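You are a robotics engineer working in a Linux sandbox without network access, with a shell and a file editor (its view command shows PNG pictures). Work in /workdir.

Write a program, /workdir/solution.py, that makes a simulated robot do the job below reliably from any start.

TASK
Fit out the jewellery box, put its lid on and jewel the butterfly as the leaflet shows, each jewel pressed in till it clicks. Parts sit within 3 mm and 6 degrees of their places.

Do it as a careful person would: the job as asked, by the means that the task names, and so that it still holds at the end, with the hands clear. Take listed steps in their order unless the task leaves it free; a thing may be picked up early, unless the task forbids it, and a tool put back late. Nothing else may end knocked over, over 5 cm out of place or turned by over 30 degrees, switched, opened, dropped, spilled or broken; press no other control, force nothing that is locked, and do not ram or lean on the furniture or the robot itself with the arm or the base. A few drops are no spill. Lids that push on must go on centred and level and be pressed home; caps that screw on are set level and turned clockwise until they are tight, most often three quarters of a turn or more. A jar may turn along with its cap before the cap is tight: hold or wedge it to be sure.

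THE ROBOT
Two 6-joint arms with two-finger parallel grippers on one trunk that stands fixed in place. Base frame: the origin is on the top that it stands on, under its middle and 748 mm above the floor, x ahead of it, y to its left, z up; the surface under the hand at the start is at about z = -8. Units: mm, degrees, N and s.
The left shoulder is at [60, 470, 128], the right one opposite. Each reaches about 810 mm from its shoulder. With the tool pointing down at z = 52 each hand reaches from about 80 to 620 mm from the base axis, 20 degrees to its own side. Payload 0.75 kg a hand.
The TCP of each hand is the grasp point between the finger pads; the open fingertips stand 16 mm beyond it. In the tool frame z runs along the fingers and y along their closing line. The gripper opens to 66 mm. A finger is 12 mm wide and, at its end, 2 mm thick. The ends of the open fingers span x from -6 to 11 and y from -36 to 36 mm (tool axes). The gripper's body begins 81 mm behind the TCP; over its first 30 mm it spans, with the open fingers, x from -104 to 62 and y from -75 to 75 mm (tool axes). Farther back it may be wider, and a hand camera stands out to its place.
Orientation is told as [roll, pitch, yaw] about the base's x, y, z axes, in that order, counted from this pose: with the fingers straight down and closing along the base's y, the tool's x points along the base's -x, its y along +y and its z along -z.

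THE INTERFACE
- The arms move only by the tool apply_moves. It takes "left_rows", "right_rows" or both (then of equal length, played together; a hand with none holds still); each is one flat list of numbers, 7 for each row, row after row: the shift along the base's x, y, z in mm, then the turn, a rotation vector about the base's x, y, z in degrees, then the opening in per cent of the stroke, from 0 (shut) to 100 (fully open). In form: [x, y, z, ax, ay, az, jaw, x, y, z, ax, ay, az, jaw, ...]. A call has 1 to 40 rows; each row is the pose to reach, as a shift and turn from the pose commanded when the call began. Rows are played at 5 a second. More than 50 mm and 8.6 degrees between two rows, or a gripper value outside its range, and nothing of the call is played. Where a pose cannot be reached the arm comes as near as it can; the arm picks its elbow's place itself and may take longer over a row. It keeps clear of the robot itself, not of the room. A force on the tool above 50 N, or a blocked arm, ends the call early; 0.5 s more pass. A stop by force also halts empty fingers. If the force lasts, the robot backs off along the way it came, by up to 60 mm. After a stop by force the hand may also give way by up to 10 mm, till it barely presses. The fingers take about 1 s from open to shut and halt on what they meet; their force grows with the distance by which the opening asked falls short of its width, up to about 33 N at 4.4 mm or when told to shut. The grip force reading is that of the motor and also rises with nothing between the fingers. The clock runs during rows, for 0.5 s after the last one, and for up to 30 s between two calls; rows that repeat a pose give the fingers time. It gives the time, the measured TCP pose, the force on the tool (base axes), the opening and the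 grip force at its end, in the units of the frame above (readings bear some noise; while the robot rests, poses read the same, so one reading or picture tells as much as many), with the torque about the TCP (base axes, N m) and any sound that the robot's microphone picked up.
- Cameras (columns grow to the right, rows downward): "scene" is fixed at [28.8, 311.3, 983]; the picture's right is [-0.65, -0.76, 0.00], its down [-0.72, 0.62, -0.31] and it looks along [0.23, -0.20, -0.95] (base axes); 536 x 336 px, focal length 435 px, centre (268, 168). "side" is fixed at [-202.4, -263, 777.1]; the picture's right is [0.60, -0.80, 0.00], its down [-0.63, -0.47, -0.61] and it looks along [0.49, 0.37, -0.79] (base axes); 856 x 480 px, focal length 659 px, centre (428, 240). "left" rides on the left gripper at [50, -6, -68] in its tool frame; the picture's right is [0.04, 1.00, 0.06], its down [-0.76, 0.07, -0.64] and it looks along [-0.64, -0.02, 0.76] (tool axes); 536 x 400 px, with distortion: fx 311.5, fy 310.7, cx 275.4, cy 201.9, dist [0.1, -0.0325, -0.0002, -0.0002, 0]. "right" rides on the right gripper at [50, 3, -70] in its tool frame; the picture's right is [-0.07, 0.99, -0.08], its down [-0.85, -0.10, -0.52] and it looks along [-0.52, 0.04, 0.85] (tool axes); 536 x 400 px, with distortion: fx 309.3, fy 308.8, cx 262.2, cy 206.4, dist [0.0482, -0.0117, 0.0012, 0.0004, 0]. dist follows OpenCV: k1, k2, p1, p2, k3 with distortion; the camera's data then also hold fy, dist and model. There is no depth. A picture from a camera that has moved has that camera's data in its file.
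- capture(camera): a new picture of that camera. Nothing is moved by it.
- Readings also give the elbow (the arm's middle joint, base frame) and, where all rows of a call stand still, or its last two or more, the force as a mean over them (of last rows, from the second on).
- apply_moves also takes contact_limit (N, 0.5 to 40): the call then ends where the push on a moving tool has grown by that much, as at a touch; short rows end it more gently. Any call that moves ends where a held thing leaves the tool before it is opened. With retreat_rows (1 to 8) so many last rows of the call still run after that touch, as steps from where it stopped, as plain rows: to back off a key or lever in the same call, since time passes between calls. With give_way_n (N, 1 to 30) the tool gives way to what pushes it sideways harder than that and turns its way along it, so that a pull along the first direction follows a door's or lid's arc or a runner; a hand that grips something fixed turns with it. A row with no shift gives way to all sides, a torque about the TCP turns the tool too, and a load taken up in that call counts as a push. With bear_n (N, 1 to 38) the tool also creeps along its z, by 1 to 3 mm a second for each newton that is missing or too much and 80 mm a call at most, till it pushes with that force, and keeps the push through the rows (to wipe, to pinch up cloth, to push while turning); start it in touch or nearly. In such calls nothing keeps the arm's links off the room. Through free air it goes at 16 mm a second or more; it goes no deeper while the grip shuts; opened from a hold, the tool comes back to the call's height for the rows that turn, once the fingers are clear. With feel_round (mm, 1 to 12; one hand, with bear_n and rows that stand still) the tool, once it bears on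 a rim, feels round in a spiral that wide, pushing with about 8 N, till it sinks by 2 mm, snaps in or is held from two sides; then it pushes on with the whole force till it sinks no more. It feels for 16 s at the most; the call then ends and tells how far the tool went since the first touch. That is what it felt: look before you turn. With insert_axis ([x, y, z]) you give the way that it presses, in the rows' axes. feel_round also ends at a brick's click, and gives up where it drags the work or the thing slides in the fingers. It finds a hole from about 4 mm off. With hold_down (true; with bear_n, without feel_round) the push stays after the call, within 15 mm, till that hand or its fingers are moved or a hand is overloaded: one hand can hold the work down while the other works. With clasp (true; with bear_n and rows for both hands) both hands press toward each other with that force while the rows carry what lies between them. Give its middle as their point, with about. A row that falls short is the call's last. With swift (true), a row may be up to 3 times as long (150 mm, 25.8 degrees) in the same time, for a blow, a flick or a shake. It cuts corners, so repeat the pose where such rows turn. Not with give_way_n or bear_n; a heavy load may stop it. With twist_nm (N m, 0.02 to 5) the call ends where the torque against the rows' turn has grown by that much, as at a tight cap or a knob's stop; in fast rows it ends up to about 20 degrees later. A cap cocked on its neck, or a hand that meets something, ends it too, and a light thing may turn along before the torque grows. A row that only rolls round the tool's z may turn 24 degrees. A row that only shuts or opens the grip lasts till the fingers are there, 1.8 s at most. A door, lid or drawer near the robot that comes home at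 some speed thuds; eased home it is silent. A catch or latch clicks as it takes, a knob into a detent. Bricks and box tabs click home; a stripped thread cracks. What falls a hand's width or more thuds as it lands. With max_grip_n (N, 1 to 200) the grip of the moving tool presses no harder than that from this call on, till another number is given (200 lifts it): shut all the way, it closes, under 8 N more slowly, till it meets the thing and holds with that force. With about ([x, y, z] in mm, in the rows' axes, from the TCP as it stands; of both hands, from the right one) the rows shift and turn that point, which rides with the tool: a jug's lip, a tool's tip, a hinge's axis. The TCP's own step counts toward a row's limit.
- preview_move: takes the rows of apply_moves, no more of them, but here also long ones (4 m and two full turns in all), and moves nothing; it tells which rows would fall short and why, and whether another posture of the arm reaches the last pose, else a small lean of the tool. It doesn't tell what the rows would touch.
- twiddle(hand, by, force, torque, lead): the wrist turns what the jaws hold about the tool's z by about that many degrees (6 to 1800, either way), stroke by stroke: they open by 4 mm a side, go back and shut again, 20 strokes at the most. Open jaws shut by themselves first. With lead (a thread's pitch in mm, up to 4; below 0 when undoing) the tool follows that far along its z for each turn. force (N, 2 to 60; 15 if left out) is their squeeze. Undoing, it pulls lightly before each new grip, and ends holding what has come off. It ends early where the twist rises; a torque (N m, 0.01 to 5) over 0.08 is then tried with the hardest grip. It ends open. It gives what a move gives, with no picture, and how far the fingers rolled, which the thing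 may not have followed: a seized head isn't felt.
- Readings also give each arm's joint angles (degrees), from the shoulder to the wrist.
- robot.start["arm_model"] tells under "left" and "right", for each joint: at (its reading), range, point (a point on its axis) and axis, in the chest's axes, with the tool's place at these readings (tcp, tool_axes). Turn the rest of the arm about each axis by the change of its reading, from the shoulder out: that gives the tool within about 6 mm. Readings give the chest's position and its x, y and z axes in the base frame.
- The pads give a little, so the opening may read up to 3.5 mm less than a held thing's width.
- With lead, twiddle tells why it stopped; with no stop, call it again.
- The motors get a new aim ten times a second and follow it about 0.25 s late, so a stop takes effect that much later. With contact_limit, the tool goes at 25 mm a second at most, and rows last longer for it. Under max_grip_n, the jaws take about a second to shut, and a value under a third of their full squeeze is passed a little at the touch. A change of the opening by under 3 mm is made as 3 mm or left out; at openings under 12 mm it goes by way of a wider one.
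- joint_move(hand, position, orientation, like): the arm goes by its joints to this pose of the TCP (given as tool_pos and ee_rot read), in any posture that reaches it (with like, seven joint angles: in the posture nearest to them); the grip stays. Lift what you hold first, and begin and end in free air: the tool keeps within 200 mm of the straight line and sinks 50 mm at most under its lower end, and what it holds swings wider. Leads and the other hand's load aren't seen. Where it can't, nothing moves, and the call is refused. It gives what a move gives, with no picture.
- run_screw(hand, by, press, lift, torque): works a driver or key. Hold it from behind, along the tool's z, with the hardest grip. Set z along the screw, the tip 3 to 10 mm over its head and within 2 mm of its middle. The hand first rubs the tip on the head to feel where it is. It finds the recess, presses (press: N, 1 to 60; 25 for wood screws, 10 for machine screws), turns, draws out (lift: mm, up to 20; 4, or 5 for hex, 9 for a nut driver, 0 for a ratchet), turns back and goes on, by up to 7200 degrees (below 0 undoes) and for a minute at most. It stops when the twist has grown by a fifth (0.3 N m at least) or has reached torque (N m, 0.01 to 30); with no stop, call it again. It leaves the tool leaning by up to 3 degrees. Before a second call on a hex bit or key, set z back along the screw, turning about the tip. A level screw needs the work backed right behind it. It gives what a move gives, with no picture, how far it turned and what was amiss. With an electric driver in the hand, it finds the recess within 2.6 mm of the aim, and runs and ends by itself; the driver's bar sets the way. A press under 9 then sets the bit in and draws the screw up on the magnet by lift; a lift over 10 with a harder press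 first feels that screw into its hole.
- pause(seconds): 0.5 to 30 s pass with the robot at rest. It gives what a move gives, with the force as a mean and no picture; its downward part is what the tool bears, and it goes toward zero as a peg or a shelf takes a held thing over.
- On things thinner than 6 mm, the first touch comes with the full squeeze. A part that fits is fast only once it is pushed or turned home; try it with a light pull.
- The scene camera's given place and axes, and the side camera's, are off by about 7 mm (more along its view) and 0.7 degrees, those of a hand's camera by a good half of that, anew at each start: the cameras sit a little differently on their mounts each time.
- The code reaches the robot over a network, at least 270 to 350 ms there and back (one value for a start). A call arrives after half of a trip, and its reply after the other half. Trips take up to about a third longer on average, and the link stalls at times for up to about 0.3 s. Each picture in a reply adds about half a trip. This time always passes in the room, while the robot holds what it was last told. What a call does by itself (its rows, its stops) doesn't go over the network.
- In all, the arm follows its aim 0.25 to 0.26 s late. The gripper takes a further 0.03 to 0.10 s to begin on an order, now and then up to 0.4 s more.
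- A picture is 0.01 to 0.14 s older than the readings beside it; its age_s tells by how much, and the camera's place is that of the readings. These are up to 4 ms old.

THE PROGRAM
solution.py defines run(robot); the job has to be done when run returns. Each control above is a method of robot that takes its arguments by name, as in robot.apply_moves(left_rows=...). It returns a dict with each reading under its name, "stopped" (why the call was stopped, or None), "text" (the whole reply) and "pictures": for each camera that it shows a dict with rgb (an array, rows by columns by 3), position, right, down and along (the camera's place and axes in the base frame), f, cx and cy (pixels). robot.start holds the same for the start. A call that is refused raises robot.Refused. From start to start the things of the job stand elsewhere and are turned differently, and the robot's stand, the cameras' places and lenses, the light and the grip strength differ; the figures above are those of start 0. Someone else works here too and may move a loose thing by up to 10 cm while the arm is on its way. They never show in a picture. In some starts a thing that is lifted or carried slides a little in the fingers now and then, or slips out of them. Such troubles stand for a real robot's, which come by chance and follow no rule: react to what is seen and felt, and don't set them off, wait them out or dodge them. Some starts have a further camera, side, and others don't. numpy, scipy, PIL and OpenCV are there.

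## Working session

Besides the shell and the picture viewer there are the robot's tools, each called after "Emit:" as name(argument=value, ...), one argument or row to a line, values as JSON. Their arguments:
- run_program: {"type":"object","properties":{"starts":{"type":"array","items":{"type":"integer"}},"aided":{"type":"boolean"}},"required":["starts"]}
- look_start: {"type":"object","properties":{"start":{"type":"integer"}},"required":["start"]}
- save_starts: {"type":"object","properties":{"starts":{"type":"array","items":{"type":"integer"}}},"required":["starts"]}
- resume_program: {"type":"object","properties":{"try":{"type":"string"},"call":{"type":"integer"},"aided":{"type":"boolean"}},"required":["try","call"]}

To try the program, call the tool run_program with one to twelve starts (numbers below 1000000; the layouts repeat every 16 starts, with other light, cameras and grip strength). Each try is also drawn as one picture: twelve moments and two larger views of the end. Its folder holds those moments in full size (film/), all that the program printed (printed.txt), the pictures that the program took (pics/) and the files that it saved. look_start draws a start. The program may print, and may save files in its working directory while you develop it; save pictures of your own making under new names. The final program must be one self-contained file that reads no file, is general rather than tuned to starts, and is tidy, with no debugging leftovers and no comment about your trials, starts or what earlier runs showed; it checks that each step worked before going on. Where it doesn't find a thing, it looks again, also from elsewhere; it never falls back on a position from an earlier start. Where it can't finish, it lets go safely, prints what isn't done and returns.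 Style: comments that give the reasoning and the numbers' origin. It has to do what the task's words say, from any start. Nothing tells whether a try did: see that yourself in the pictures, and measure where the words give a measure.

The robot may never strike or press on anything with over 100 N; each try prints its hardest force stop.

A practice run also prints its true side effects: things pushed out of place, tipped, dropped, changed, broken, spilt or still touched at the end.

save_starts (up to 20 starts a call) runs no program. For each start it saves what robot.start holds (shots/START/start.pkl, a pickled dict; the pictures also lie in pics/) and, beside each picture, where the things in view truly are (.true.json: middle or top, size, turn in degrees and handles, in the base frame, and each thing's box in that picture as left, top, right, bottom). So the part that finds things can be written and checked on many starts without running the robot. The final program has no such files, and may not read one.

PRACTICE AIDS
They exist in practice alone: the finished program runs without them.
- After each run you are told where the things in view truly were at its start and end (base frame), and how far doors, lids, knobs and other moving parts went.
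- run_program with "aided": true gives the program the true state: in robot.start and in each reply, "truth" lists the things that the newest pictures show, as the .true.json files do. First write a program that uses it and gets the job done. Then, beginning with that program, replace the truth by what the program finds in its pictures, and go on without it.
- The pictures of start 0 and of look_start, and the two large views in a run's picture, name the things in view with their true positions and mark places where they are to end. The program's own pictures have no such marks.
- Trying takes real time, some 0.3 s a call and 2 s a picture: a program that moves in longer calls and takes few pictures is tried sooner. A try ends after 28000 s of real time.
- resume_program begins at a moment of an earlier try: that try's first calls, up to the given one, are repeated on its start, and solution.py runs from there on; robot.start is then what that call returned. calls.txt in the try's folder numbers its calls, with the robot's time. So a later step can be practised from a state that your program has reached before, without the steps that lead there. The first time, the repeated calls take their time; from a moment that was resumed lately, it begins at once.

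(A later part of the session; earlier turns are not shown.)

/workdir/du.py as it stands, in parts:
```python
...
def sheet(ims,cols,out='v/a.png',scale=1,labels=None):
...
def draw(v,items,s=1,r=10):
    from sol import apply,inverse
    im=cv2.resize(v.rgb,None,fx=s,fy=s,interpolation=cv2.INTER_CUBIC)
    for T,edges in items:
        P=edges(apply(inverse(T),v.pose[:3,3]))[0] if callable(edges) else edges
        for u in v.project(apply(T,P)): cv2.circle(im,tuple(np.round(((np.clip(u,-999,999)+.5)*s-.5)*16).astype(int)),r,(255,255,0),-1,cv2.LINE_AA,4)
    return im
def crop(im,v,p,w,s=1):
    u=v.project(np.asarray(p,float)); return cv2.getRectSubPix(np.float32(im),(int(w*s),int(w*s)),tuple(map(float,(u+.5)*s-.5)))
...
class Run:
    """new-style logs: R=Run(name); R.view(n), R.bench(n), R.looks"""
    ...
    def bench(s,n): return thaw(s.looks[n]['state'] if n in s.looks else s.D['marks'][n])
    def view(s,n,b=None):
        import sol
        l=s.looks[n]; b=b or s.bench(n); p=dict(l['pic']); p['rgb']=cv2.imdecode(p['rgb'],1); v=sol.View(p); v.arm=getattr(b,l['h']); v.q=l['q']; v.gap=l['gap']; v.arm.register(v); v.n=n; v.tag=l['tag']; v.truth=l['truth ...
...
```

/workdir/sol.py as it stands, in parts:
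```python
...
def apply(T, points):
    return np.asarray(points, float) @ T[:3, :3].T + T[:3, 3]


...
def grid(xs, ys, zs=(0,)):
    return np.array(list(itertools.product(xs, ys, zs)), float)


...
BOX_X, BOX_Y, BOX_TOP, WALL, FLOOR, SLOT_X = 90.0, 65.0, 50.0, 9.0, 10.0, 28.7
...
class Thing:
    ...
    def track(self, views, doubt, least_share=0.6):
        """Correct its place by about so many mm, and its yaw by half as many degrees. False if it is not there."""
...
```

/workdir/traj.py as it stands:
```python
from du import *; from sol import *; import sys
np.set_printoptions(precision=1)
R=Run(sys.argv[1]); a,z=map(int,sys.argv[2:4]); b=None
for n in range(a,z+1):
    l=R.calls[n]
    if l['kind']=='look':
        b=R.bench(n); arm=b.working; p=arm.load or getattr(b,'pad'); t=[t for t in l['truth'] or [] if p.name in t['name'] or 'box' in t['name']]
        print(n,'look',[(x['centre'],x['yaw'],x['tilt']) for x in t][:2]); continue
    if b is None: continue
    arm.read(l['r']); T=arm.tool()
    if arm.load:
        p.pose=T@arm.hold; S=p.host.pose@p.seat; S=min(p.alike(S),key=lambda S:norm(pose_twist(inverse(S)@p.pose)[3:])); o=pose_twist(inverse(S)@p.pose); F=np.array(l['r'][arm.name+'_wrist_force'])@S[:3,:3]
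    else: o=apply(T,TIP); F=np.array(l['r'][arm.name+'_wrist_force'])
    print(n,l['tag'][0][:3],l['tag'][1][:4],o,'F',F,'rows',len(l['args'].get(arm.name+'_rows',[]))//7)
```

View /workdir/v/a.png

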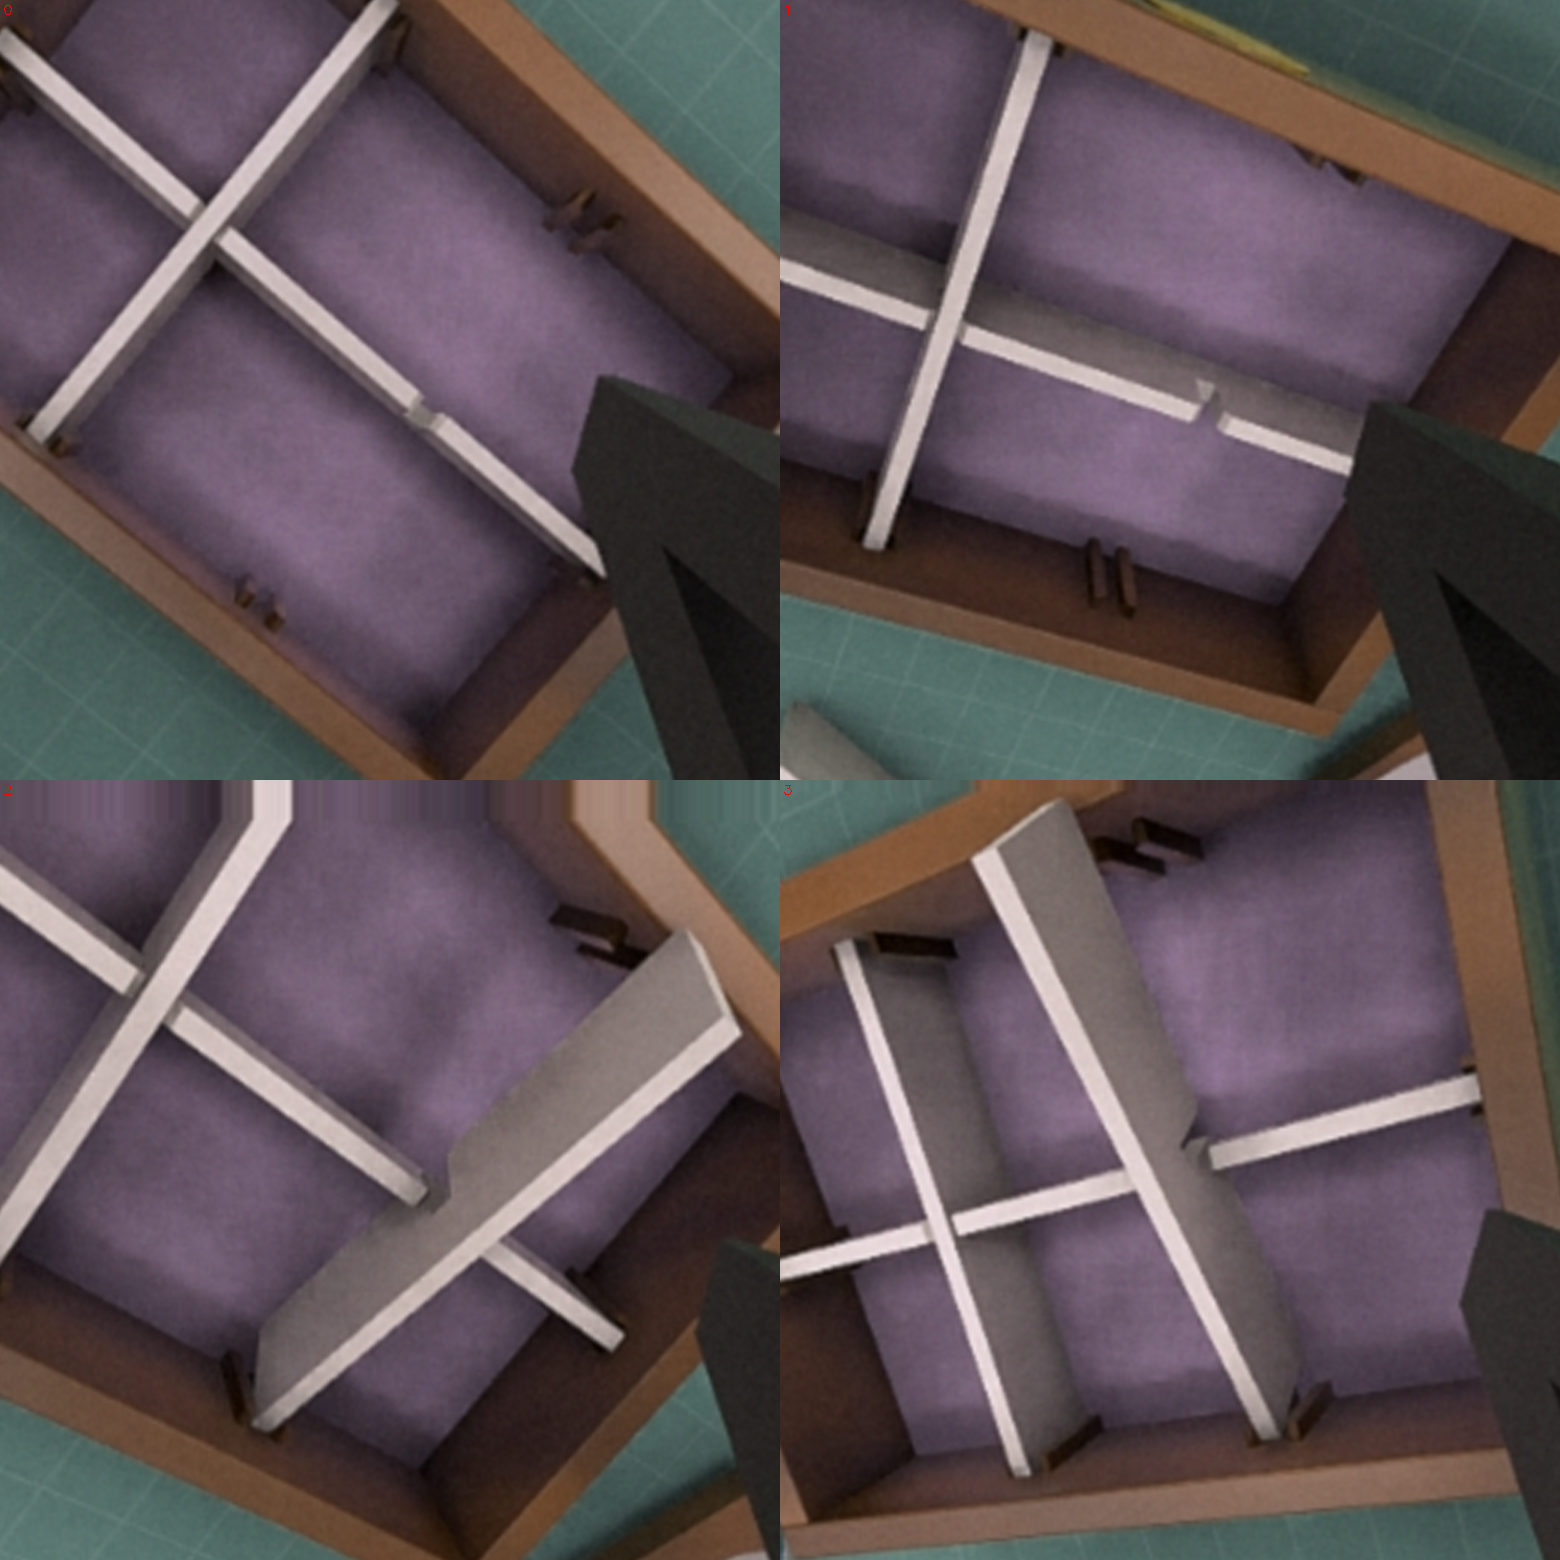

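```bash
cd /workdir && export OMP_NUM_THREADS=1 && python3 -c "
import du,sol
from sol import *
R=du.Run('037_start234')
ims=[]
for n in (252,254,380,382):
    b=R.bench(n); v=R.view(n,b); b.box.track([v],3); b.box.track([v],1)
    for y in (52,0,-52):
        P=grid(-SLOT_X+np.array((-5.5,-2.5,2.5,5.5)),(y,),FLOOR+np.array((0,14,20,28)))
        ims.append(du.crop(np.sqrt(du.draw(v,[(b.box.pose,P)],s=8,r=24).clip(0)/255)*255,v,apply(b.box.pose,(-SLOT_X,y,26)),50,8))
du.sheet(ims,3)
"
```

```text
(no output)
```

View /workdir/v/a.png

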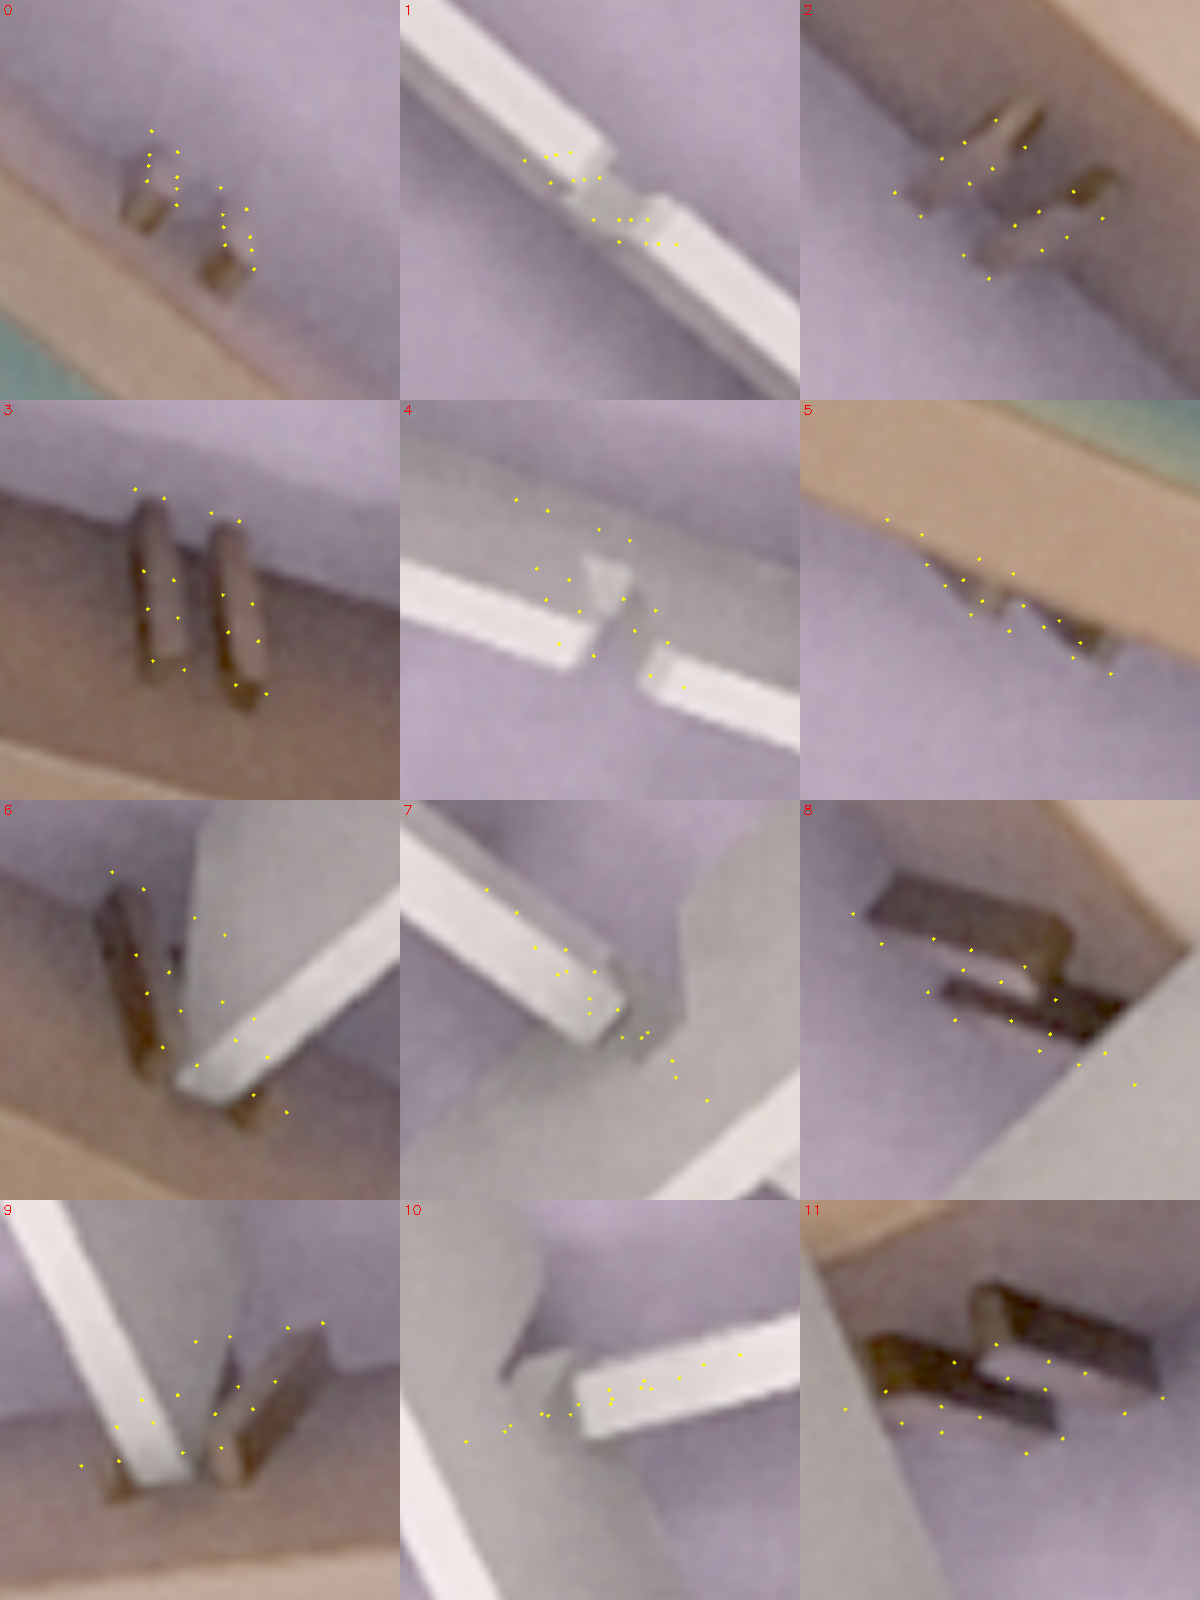

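```bash
cd /workdir && grep -h "check_hold.*\(short div\|long divi\)" runs/037_*/notes.txt | awk '{split($6,a,"/"); t=$NF; sub("t","",t); print (t+0>8?"swivelled":"straight"), a[1]}' | sort | uniq -c | awk '{printf "%s %s x%s; ", $2,$3,$1}'; echo; sed -n '/===== 2 short/,/===== 3/p' runs/037_start233/notes.txt | grep -v "track" | cut -c1-190; sed -n '/===== 1 short/,/===== 2/p' runs/037_start225/notes.txt | grep -v "track" | cut -c1-190; cat dev_run.py; cat upto.py; cat src/70_plan.py
```

```text
straight 0.67 x1; straight 0.76 x1; straight 0.78 x1; straight 0.80 x1; straight 0.81 x1; straight 0.83 x2; straight 0.84 x3; straight 0.88 x3; straight 0.89 x5; straight 0.90 x6; straight 0.91 x6; straight 0.92 x2; straight 0.93 x5; straight 0.94 x5; straight 0.95 x2; straight 0.96 x6; straight 0.97 x4; straight 0.98 x19; straight 0.99 x1; straight 1.00 x58; swivelled 0.34 x1; swivelled 0.40 x1; swivelled 0.47 x1; swivelled 0.56 x2; swivelled 0.59 x1; swivelled 0.60 x2; swivelled 0.63 x1; swivelled 0.68 x1; swivelled 0.71 x1; swivelled 0.74 x2; swivelled 0.77 x1; swivelled 0.78 x1; swivelled 0.81 x1; swivelled 0.83 x1; swivelled 0.84 x1; swivelled 1.00 x1; 
207 525s ===== 2 short divider
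211 534s inspect left True ['short div'] [404.3 -13.6  18.7] y86 t0 TRUE short div [407 -16  18] y85 t0 
211 534s plan left lean -10 at [-22.   0.   4.] cost 2.62 open 14.00 direct 0.2s
221 559s lower from [1.2 0.4 0.1] to [1.2 0.4 0.1] push 4.30
223 561s check_hold gap 2.80 1.00/46 [-0.3  0.   0.2 -0.   0.  -0.2]  slid [-1.3  0.1  0.6] [-0.  -0.1 -0.2] TRUE short div [407 -16  18] y86 t0
227 575s check_hold gap 2.80 1.00/48 [-0.2 -0.  -0.3  0.   0.4  0.1]  slid [-1.5  0.1  0.4] [ 0.   0.3 -0.1] TRUE short div [377 147 113] y-89 t4
229 579s check_hold gap 2.80 1.00/46 [ 0.   0.   0.8 -0.  -0.6  0. ]  slid [-1.6  0.1  1. ] [-0.  -0.3 -0.1] TRUE short div [376 146  76] y-89 t4
239 606s check_hold gap 2.80 0.67/32 [-0.2  0.  -0.9  0.   0.6  0. ] UNSEEN slid [-1.6  0.1  1. ] [-0.  -0.3 -0.1] TRUE short div [377 145 112] y-89 t4
241 610s check_hold gap 2.80 0.83/38 [ 0.2  0.   2.8  0.   0.7 -0. ]  slid [-1.2  0.1  4.1] [ 0.   0.5 -0.1] TRUE short div [377 145  74] y-89 t4
249 634s check_hold gap 2.80 0.84/37 [ 0.2 -0.2  7.  -0.   3.6 -0.2]  slid [ 0.1  0.  12.5] [-0.   4.1 -0.3] TRUE short div [378 145 114] y-88 t7
251 637s check_hold gap 2.80 0.78/35 [-0.1  0.1 -3.  -0.  -0.6  0.1]  slid [-0.2  0.1  9.3] [-0.   3.5 -0.2] TRUE short div [375 145  79] y-89 t3
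261 670s check_hold gap 2.80 0.47/21 [-0.1  0.3 -1.3 -0.1  0.4 -0.7] UNSEEN slid [-0.2  0.1  9.3] [-0.   3.5 -0.2] TRUE short div [377 143 117] y-88 t16
263 673s check_hold gap 2.80 0.63/29 [ 0.1  0.3  1.4 -0.1  1.1 -0.6] UNSEEN slid [-0.2  0.1  9.3] [-0.   3.5 -0.2] TRUE short div [376 141  77] y-88 t16
263 673s TROUBLE the short divider has shifted in the fingers
266 681s check_hold gap 2.80 0.56/25 [-0.   0.2 -2.1 -0.1 -0.5 -0.8] UNSEEN slid [-0.2  0.1  9.3] [-0.   3.5 -0.2] TRUE short div [146 133  34] y179 t19
275 697s lower from [2.3 1.2 7.4] to [ -1.    2.4 -10.9] push 21.70
286 718s locate box [344.8 145.6  -6.7] y-178 t0 TRUE walnut je [349 143  18] y-179 t0
290 728s inspect left True ['short div'] [148.8 132.2   7.1] y0 t1 TRUE short div [152 131   7] y180 t0 
290 728s plan left lean 0 at [-22.   0.   4.] cost 0.46 open 14.00 direct 0.2s
298 745s lower from [-0.6  0.1  0.5] to [-0.6  0.1  0.5] push 4.80
300 747s check_hold gap 2.80 1.00/52 [-0.4  0.   0.3  0.  -0.2 -0.1]  slid [0.1 0.1 0.3] [ 0.  -0.4 -0.1] TRUE short div [152 131   7] y180 t1
303 755s check_hold gap 2.80 1.00/51 [-0.2 -0.   0.5 -0.  -0.3 -0. ]  slid [-0.1  0.1  0.7] [-0.  -0.7 -0.1] TRUE short div [377 142 112] y92 t3
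305 758s check_hold gap 2.80 1.00/51 [-0.1  0.   0.4 -0.  -0.2 -0. ]  slid [-0.3  0.1  0.9] [-0.  -0.9 -0.1] TRUE short div [378 140  76] y91 t4
317 792s lower from [-0.4 -2.  13.1] to [-0.3 -2.2 -1. ] push 16.40
320 796s press push 14.10 off [ 0.3  0.2 -0.9] clicks 0
327 810s in_host 1.00/136 [-0.2 -0.1  0.5  0.  -0.1  0.1]
327 810s inspect left True ['short div'] [373.2 146.2  17.6] y-88 t0 TRUE short div [377 144  17] y91 t0 off [-0.2 -0.1  0.5  0.  -0.1  0.1]
327 810s MARK 
327 810s ===== 3 ring pad
162 418s ===== 1 short divider
166 425s inspect left True ['short div'] [362.7 -46.6  22.2] y86 t0 TRUE short div [356 -48  23] y86 t0 
166 425s plan left lean -10 at [-22.   0.   4.] cost 2.54 open 14.00 direct 0.2s
176 450s lower from [ 0.2 -0.6  0.3] to [ 0.2 -0.6  0.3] push 4.30
178 451s check_hold gap 2.90 1.00/50 [-0.3 -0.1 -0.  -0.  -0.1 -0.1]  slid [-0.6 -0.  -0.2] [-0.  -0.1 -0.1] TRUE short div [356 -48  23] y86 t0
181 459s check_hold gap 2.90 1.00/50 [-0.2  0.  -0.2 -0.  -0.7 -0. ]  slid [-0.9  0.  -0.6] [-0.  -0.9 -0.2] TRUE short div [282 174 114] y85 t4
183 462s check_hold gap 2.90 0.98/49 [-0.1  0.1  1.1  0.   0.3 -0. ]  slid [-1.   0.1  0.6] [-0.  -0.6 -0.2] TRUE short div [283 174  81] y85 t3
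190 487s lower from [-1.2 -4.5 19.5] to [-0.2 -2.9 19.6] push 15.20
194 495s check_hold gap 2.90 1.00/51 [ 0.4 -0.  -1.  -0.  -3.9 -0.1]  slid [-1.4  0.1 -2. ] [-0.  -4.5 -0.2] TRUE short div [284 174 124] y85 t8
196 498s check_hold gap 2.90 1.00/51 [-0.1  0.   0.4  0.  -0.2  0.1]  slid [-1.5  0.1 -1.7] [-0.  -4.7 -0.2] TRUE short div [282 173  81] y85 t4
207 529s lower from [ 0.  -1.3 13.4] to [-0.7 -2.1 -0.6] push 22.90
210 533s press push 16.70 off [ 0.9  0.2 -0.6] clicks 0
217 546s in_host 1.00/136 [ 0.7 -0.2  0.2  0.  -0.1 -0. ]
217 546s inspect left True ['short div'] [288.9 176.8  21. ] y-95 t0 TRUE short div [282 176  22] y85 t0 off [ 0.7 -0.2  0.2  0.  -0.1 -0. ]
217 546s MARK 
217 546s ===== 2 short divider
def run(robot):
    b = begin(robot)
    _advance = Fitter.advance; last = [None]
    class Enough(BaseException): pass
    def advance(s, kind, host, seat):
        k = [x[2] is seat for x in s.steps].index(True)
        if k >= globals().get('UPTO', 99): raise Enough
        if last[0] is None: note('table', b.table, b.left.errors, b.right.errors, where(b.box), tru(b.box))
        if k != last[0]: mark(b); note('=====', k, kind)
        last[0] = k
        return _advance(s, kind, host, seat)
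    Fitter.advance = advance
    try:
        try: b.work()
        except Enough: pass
        b.withdraw()
    except Exception: traceback.print_exc(file=sys.stdout)
    print('done', len(b.box.guests) + len(b.lid.guests), 'calls', SPY.n, 'cpu %.0f' % time.process_time())
    dump(b)
UPTO = 11

# ---------------------------------------------------------------------------------------------
# Choosing hand and grip. Costs are in points; setting a part down to take it anew costs REGRASP.
# ---------------------------------------------------------------------------------------------

REGRASP = 30.0
Station = namedtuple("Station", "cost pose opening")       # a part's pose, and how far the fingers open there


class Planner(Stock):
    """Finds the cheapest way for a part to its seat: at once, or by way of the table."""

    def strain(self, arm, T):
        """The cost of an awkward posture, and of one that is within 50 mm or 50 degrees of a failure."""
        lean, slant = angle_between(T[:3, 2], -Z), abs(90 - angle_between(T[:3, 1], Z))
        margin = arm.margin(shifted(T, Z * 20)) if lean < 46 and slant < 30 else -1
        if margin <= 0:
            return np.inf
        likeness = sum(max(1 - np.linalg.norm((T - failure) * (0.8, 0.8, 0.8, 0.02)), 0) for failure in self.failures)
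        return 0.25 * lean + 0.4 * slant + 1.5 * max(12 - margin, 0) + 12 * likeness

    def best_station(self, arm, part, grasp, options, limit=np.inf):
        """Of some (cost, pose) for a part, that where the hand has the easiest posture and the most room."""
        best = Station(np.inf, None, None)
        for cost, T in sorted(((cost + self.strain(arm, T @ grasp.pose), T) for cost, T in options if cost < limit),
                              key=lambda option: option[0]):
            for slack, fine in ((5, 0), (2.5, 4)):
                if cost + fine < min(best.cost, limit):
                    gaps = self.hand_gaps(T @ grasp.pose, grasp.width + 2 * slack, part)
                    total = cost + fine + 0.6 * ((6 - gaps).clip(0) ** 2).sum()
                    if total < best.cost and gaps.min() > -2:
                        best = Station(total, T, grasp.width + 2 * slack)
        return best

    def at_seat(self, arm, part, grasp, turns):
        """The best way to get to a part's seat. The nearer the camera is to the host's middle, the more it sees."""
        seats = [shifted(part.seat, Z * part.drop) @ pose(R=rot_z(yaw)) for yaw in turns]
        options = [(0.1 * norm(apply(T @ grasp.pose, 30 * X)[:2]), part.host.pose @ T) for T in seats]
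        return self.best_station(arm, part, grasp, options if abs(grasp.lean) <= part.most_lean else [])

    def at_table(self, arm, part, grasp, spot, limit=np.inf):
        """The best way to set a part down at a spot, as nearly upright as the grip allows."""
        options = []
        for lean in range(-45, 46, 5):
            R = hand_turn(0, Y * lean) @ grasp.pose[:3, :3].T
            # The cost grows with each rest, or an easy grip that gains nothing might win over and over.
            cost = REGRASP * (1 + part.rests / 4) * (1 + part.turns_left(angle_between(R[:, 2], Z)))
            place = (*spot, self.table - (part.hull @ R[2]).min())
            for T in [pose(place, rot_z(yaw) @ R) for yaw in range(0, 360, 20) if cost < limit]:
                outline = np.vstack([part.hull * share for share in (0.25, 0.5, 0.75, 1)])
                options.append((cost + ((12 - self.gaps(apply(T, outline), part)).clip(0) ** 2).sum(), T))
        return self.best_station(arm, part, grasp, options, limit)

    def free_spot(self, arm, part):
        """A clear place on the table that both this hand and the one nearer to the seat can reach."""
        seat = (part.host.pose @ part.seat)[:3, 3]
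        # Beyond the board, which lies some 300 mm to the right of the box, are things that do not belong to the kit.
        places = grid(range(130, 400, 10), np.arange(self.box.pose[1, 3] - 340, 660, 10), [self.table + 8])
        gaps = [thing.distances(places).min(1) for thing in self.placed(part)]
        room = np.min([norm(places) - TRUNK_RADIUS, *gaps], 0)
        cost = 0.03 * (norm(part.hull[:, :2]).max() + 50 - room).clip(0) ** 2 + 0.03 * norm(places - part.pose[:3, 3])
        for user in (arm, self.nearer_arm(seat)):
            # With the fingers straight down an arm reaches from 170 to 585 mm.
            cost += 0.01 * (np.abs(norm((places - user.shoulder)[:, :2]) - 380) - 140).clip(0) ** 2
        return places[cost.argmin(), :2]

    def plan(self, part):
        """The hand, the grip and the station for picking a part up, and whether it then goes straight to its seat."""
        grasps = part.grasps()
        seatings = {(arm, grasp): self.at_seat(arm, part, grasp, part.symmetry).cost
                    for arm in self.arms for grasp in grasps}
        easiest = min(seatings.values())
        if easiest == np.inf:
            raise Trouble(f"no hand reaches the seat of the {part.name}")
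        best, choice = np.inf, None
        for arm in self.arms:
            spot = self.free_spot(arm, part)
            for grasp in sorted(grasps, key=lambda grasp: (grasp.cost, abs(grasp.lean))):
                start = self.best_station(arm, part, grasp, [(grasp.cost, T) for T in part.alike(part.pose)], best)
                if start.cost < best:
                    direct = seatings[arm, grasp] - easiest
                    onward = min(direct, self.at_table(arm, part, grasp, spot, min(direct, best - start.cost)).cost)
                    if start.cost + onward < best:
                        best, choice = start.cost + onward, (arm, grasp, start, onward == direct)
        if not choice:
            raise Trouble(f"no hand can get at the {part.name}")
        return choice
```

```bash
cd /workdir && export OMP_NUM_THREADS=1 && python3 traj.py 037_start233 229 260 | grep -v trav; python3 traj.py 037_start225 183 191; python3 -c "
import du,sol,cv2
from sol import *
R=du.Run('037_start233')
ims=[]
for n in (229,239,241,249,251,261):
    b=R.bench(n); v=R.view(n,b); p=b.left.load
    im=du.draw(v,[(p.pose,p.edges)],s=3,r=14); ims.append(im[:,690:960])
du.sheet(ims,6)
"
```

```text
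229 look [([348.0, 143.0, 18.0], -179.0, 0), ([319.0, 142.0, 17.0], 91.0, 0)]
230 gli seat [ 4.8  0.7 51.2  0.1 -3.9  0.1] F [-8.7 -6.9 -1.9] rows 5
231 set seat [ 3.  -0.1 52.4  0.  -3.4  0.1] F [-1.5 -0.1  4.7] rows 9
232 set seat [ 3.  -0.4 52.2 -0.3 -3.6 -0.1] F [-4.7 -3.   4.8] rows 9
233 set seat [ 4.1 -0.4 51.1  0.1 -3.7  0.2] F [2.7 3.5 2. ] rows 9
234 set seat [ 3.3  0.1 53.4 -0.1 -3.3  0.1] F [-1.7 -1.   3.3] rows 9
235 gli seat [-2.  -4.  36.2 -0.6 -0.7 -0.7] F [13.9 10.2 10.3] rows 33
236 gli gone [-3.  -3.1 39.3 -0.6 -0.6 -0.2] F [-7.6 -7.7 -3.3] rows 3
237 gli seat [-3.1 -2.6 58.3 -0.5 -0.7 -0.2] F [-0.3  0.2 -7.6] rows 8
239 look [([348.0, 143.0, 18.0], -179.0, 0), ([319.0, 142.0, 17.0], 91.0, 0)]
241 look [([348.0, 143.0, 18.0], -179.0, 0), ([319.0, 142.0, 17.0], 91.0, 0)]
242 gli seat [ 2.9 -0.1 56.9 -0.2 -4.8 -0.1] F [13.2 10.3 -2.8] rows 4
243 set seat [ 2.8  0.1 54.8 -0.1 -4.7 -0.1] F [-2.  -1.3  4.7] rows 9
244 gli seat [-3.3 -3.  36.  -0.4 -2.  -0.7] F [12.3  9.7  6.4] rows 33
245 gli seat [-1.5 -2.5 32.3  0.1 -0.6 -0.4] F [17.2 13.9  8.3] rows 21
246 gli gone [-1.4 -2.4 33.7 -0.  -0.6  0.1] F [-0.1 -0.7 -7.6] rows 3
247 gli seat [-2.4 -1.7 61.6 -0.1 -0.7 -0.1] F [-1.5 -1.9 -6.3] rows 10
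249 look [([349.0, 143.0, 18.0], -179.0, 0), ([319.0, 142.0, 17.0], 91.0, 0)]
251 look [([349.0, 143.0, 18.0], -179.0, 0), ([319.0, 142.0, 17.0], 91.0, 0)]
252 gli seat [ 4.5  2.9 46.5  0.  -3.9 -0.1] F [-15.9 -13.    0.1] rows 4
253 set seat [ 4.7  1.8 47.  -0.1 -3.7  0.2] F [4.8 3.3 1.7] rows 9
254 set seat [ 4.7  1.6 48.4  0.  -3.5  0.3] F [-5.1 -3.4  4.8] rows 9
255 gli seat [-1.5 -1.2 25.6 -0.3 -1.   0. ] F [13.7 10.3  0.6] rows 33
256 gli seat [-0.2  1.3 23.4  0.1  0.9 -0.3] F [15.3 11.   1.5] rows 20
257 gli seat [ 2.  -0.3 17.2 -0.1  0.6 -0.9] F [16.2 13.1  7.3] rows 20
258 gli gone [ 2.  -0.9 19.2 -0.3  0.9 -0.1] F [-8.  -6.5 -3.7] rows 3
259 gli seat [ 3.  -0.2 53.4 -0.3  0.7 -0.1] F [-0.3 -0.7 -7. ] rows 12
183 look [([312.0, 175.0, 23.0], 175.0, 0), ([283.0, 174.0, 81.0], 85.0, 3)]
184 gli seat [ 3.8 -0.7 54.1  0.  -4.3  0.1] F [0.7 1.  4.9] rows 5
185 set seat [ 4.1 -0.4 52.7  0.2 -4.6 -0.1] F [2.3 2.5 3.9] rows 9
186 gli seat [-0.5 -3.9 28.3 -0.2 -2.3  0.1] F [ 5.2  4.2 -4.5] rows 33
187 gli seat [-0.5  0.7 24.5  0.4 -0.8  0.6] F [7.7 7.6 1.7] rows 20
188 gli seat [ 1.2  2.5 20.6  1.1 -1.1  0.4] F [7.1 7.9 5.3] rows 18
189 gli lowe [ 0.2  1.1 20.7  0.6 -0.8  0.2] F [-1.5 -0.7  4.7] rows 4
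190 gli lowe [ 0.2  0.9 20.7  0.6 -0.8  0.2] F [-2.9 -0.9 15.2] rows 5
191 gli gone [-0.   0.2 20.9  0.3 -0.7  0.6] F [-1.1  0.6 -8.9] rows 3
```

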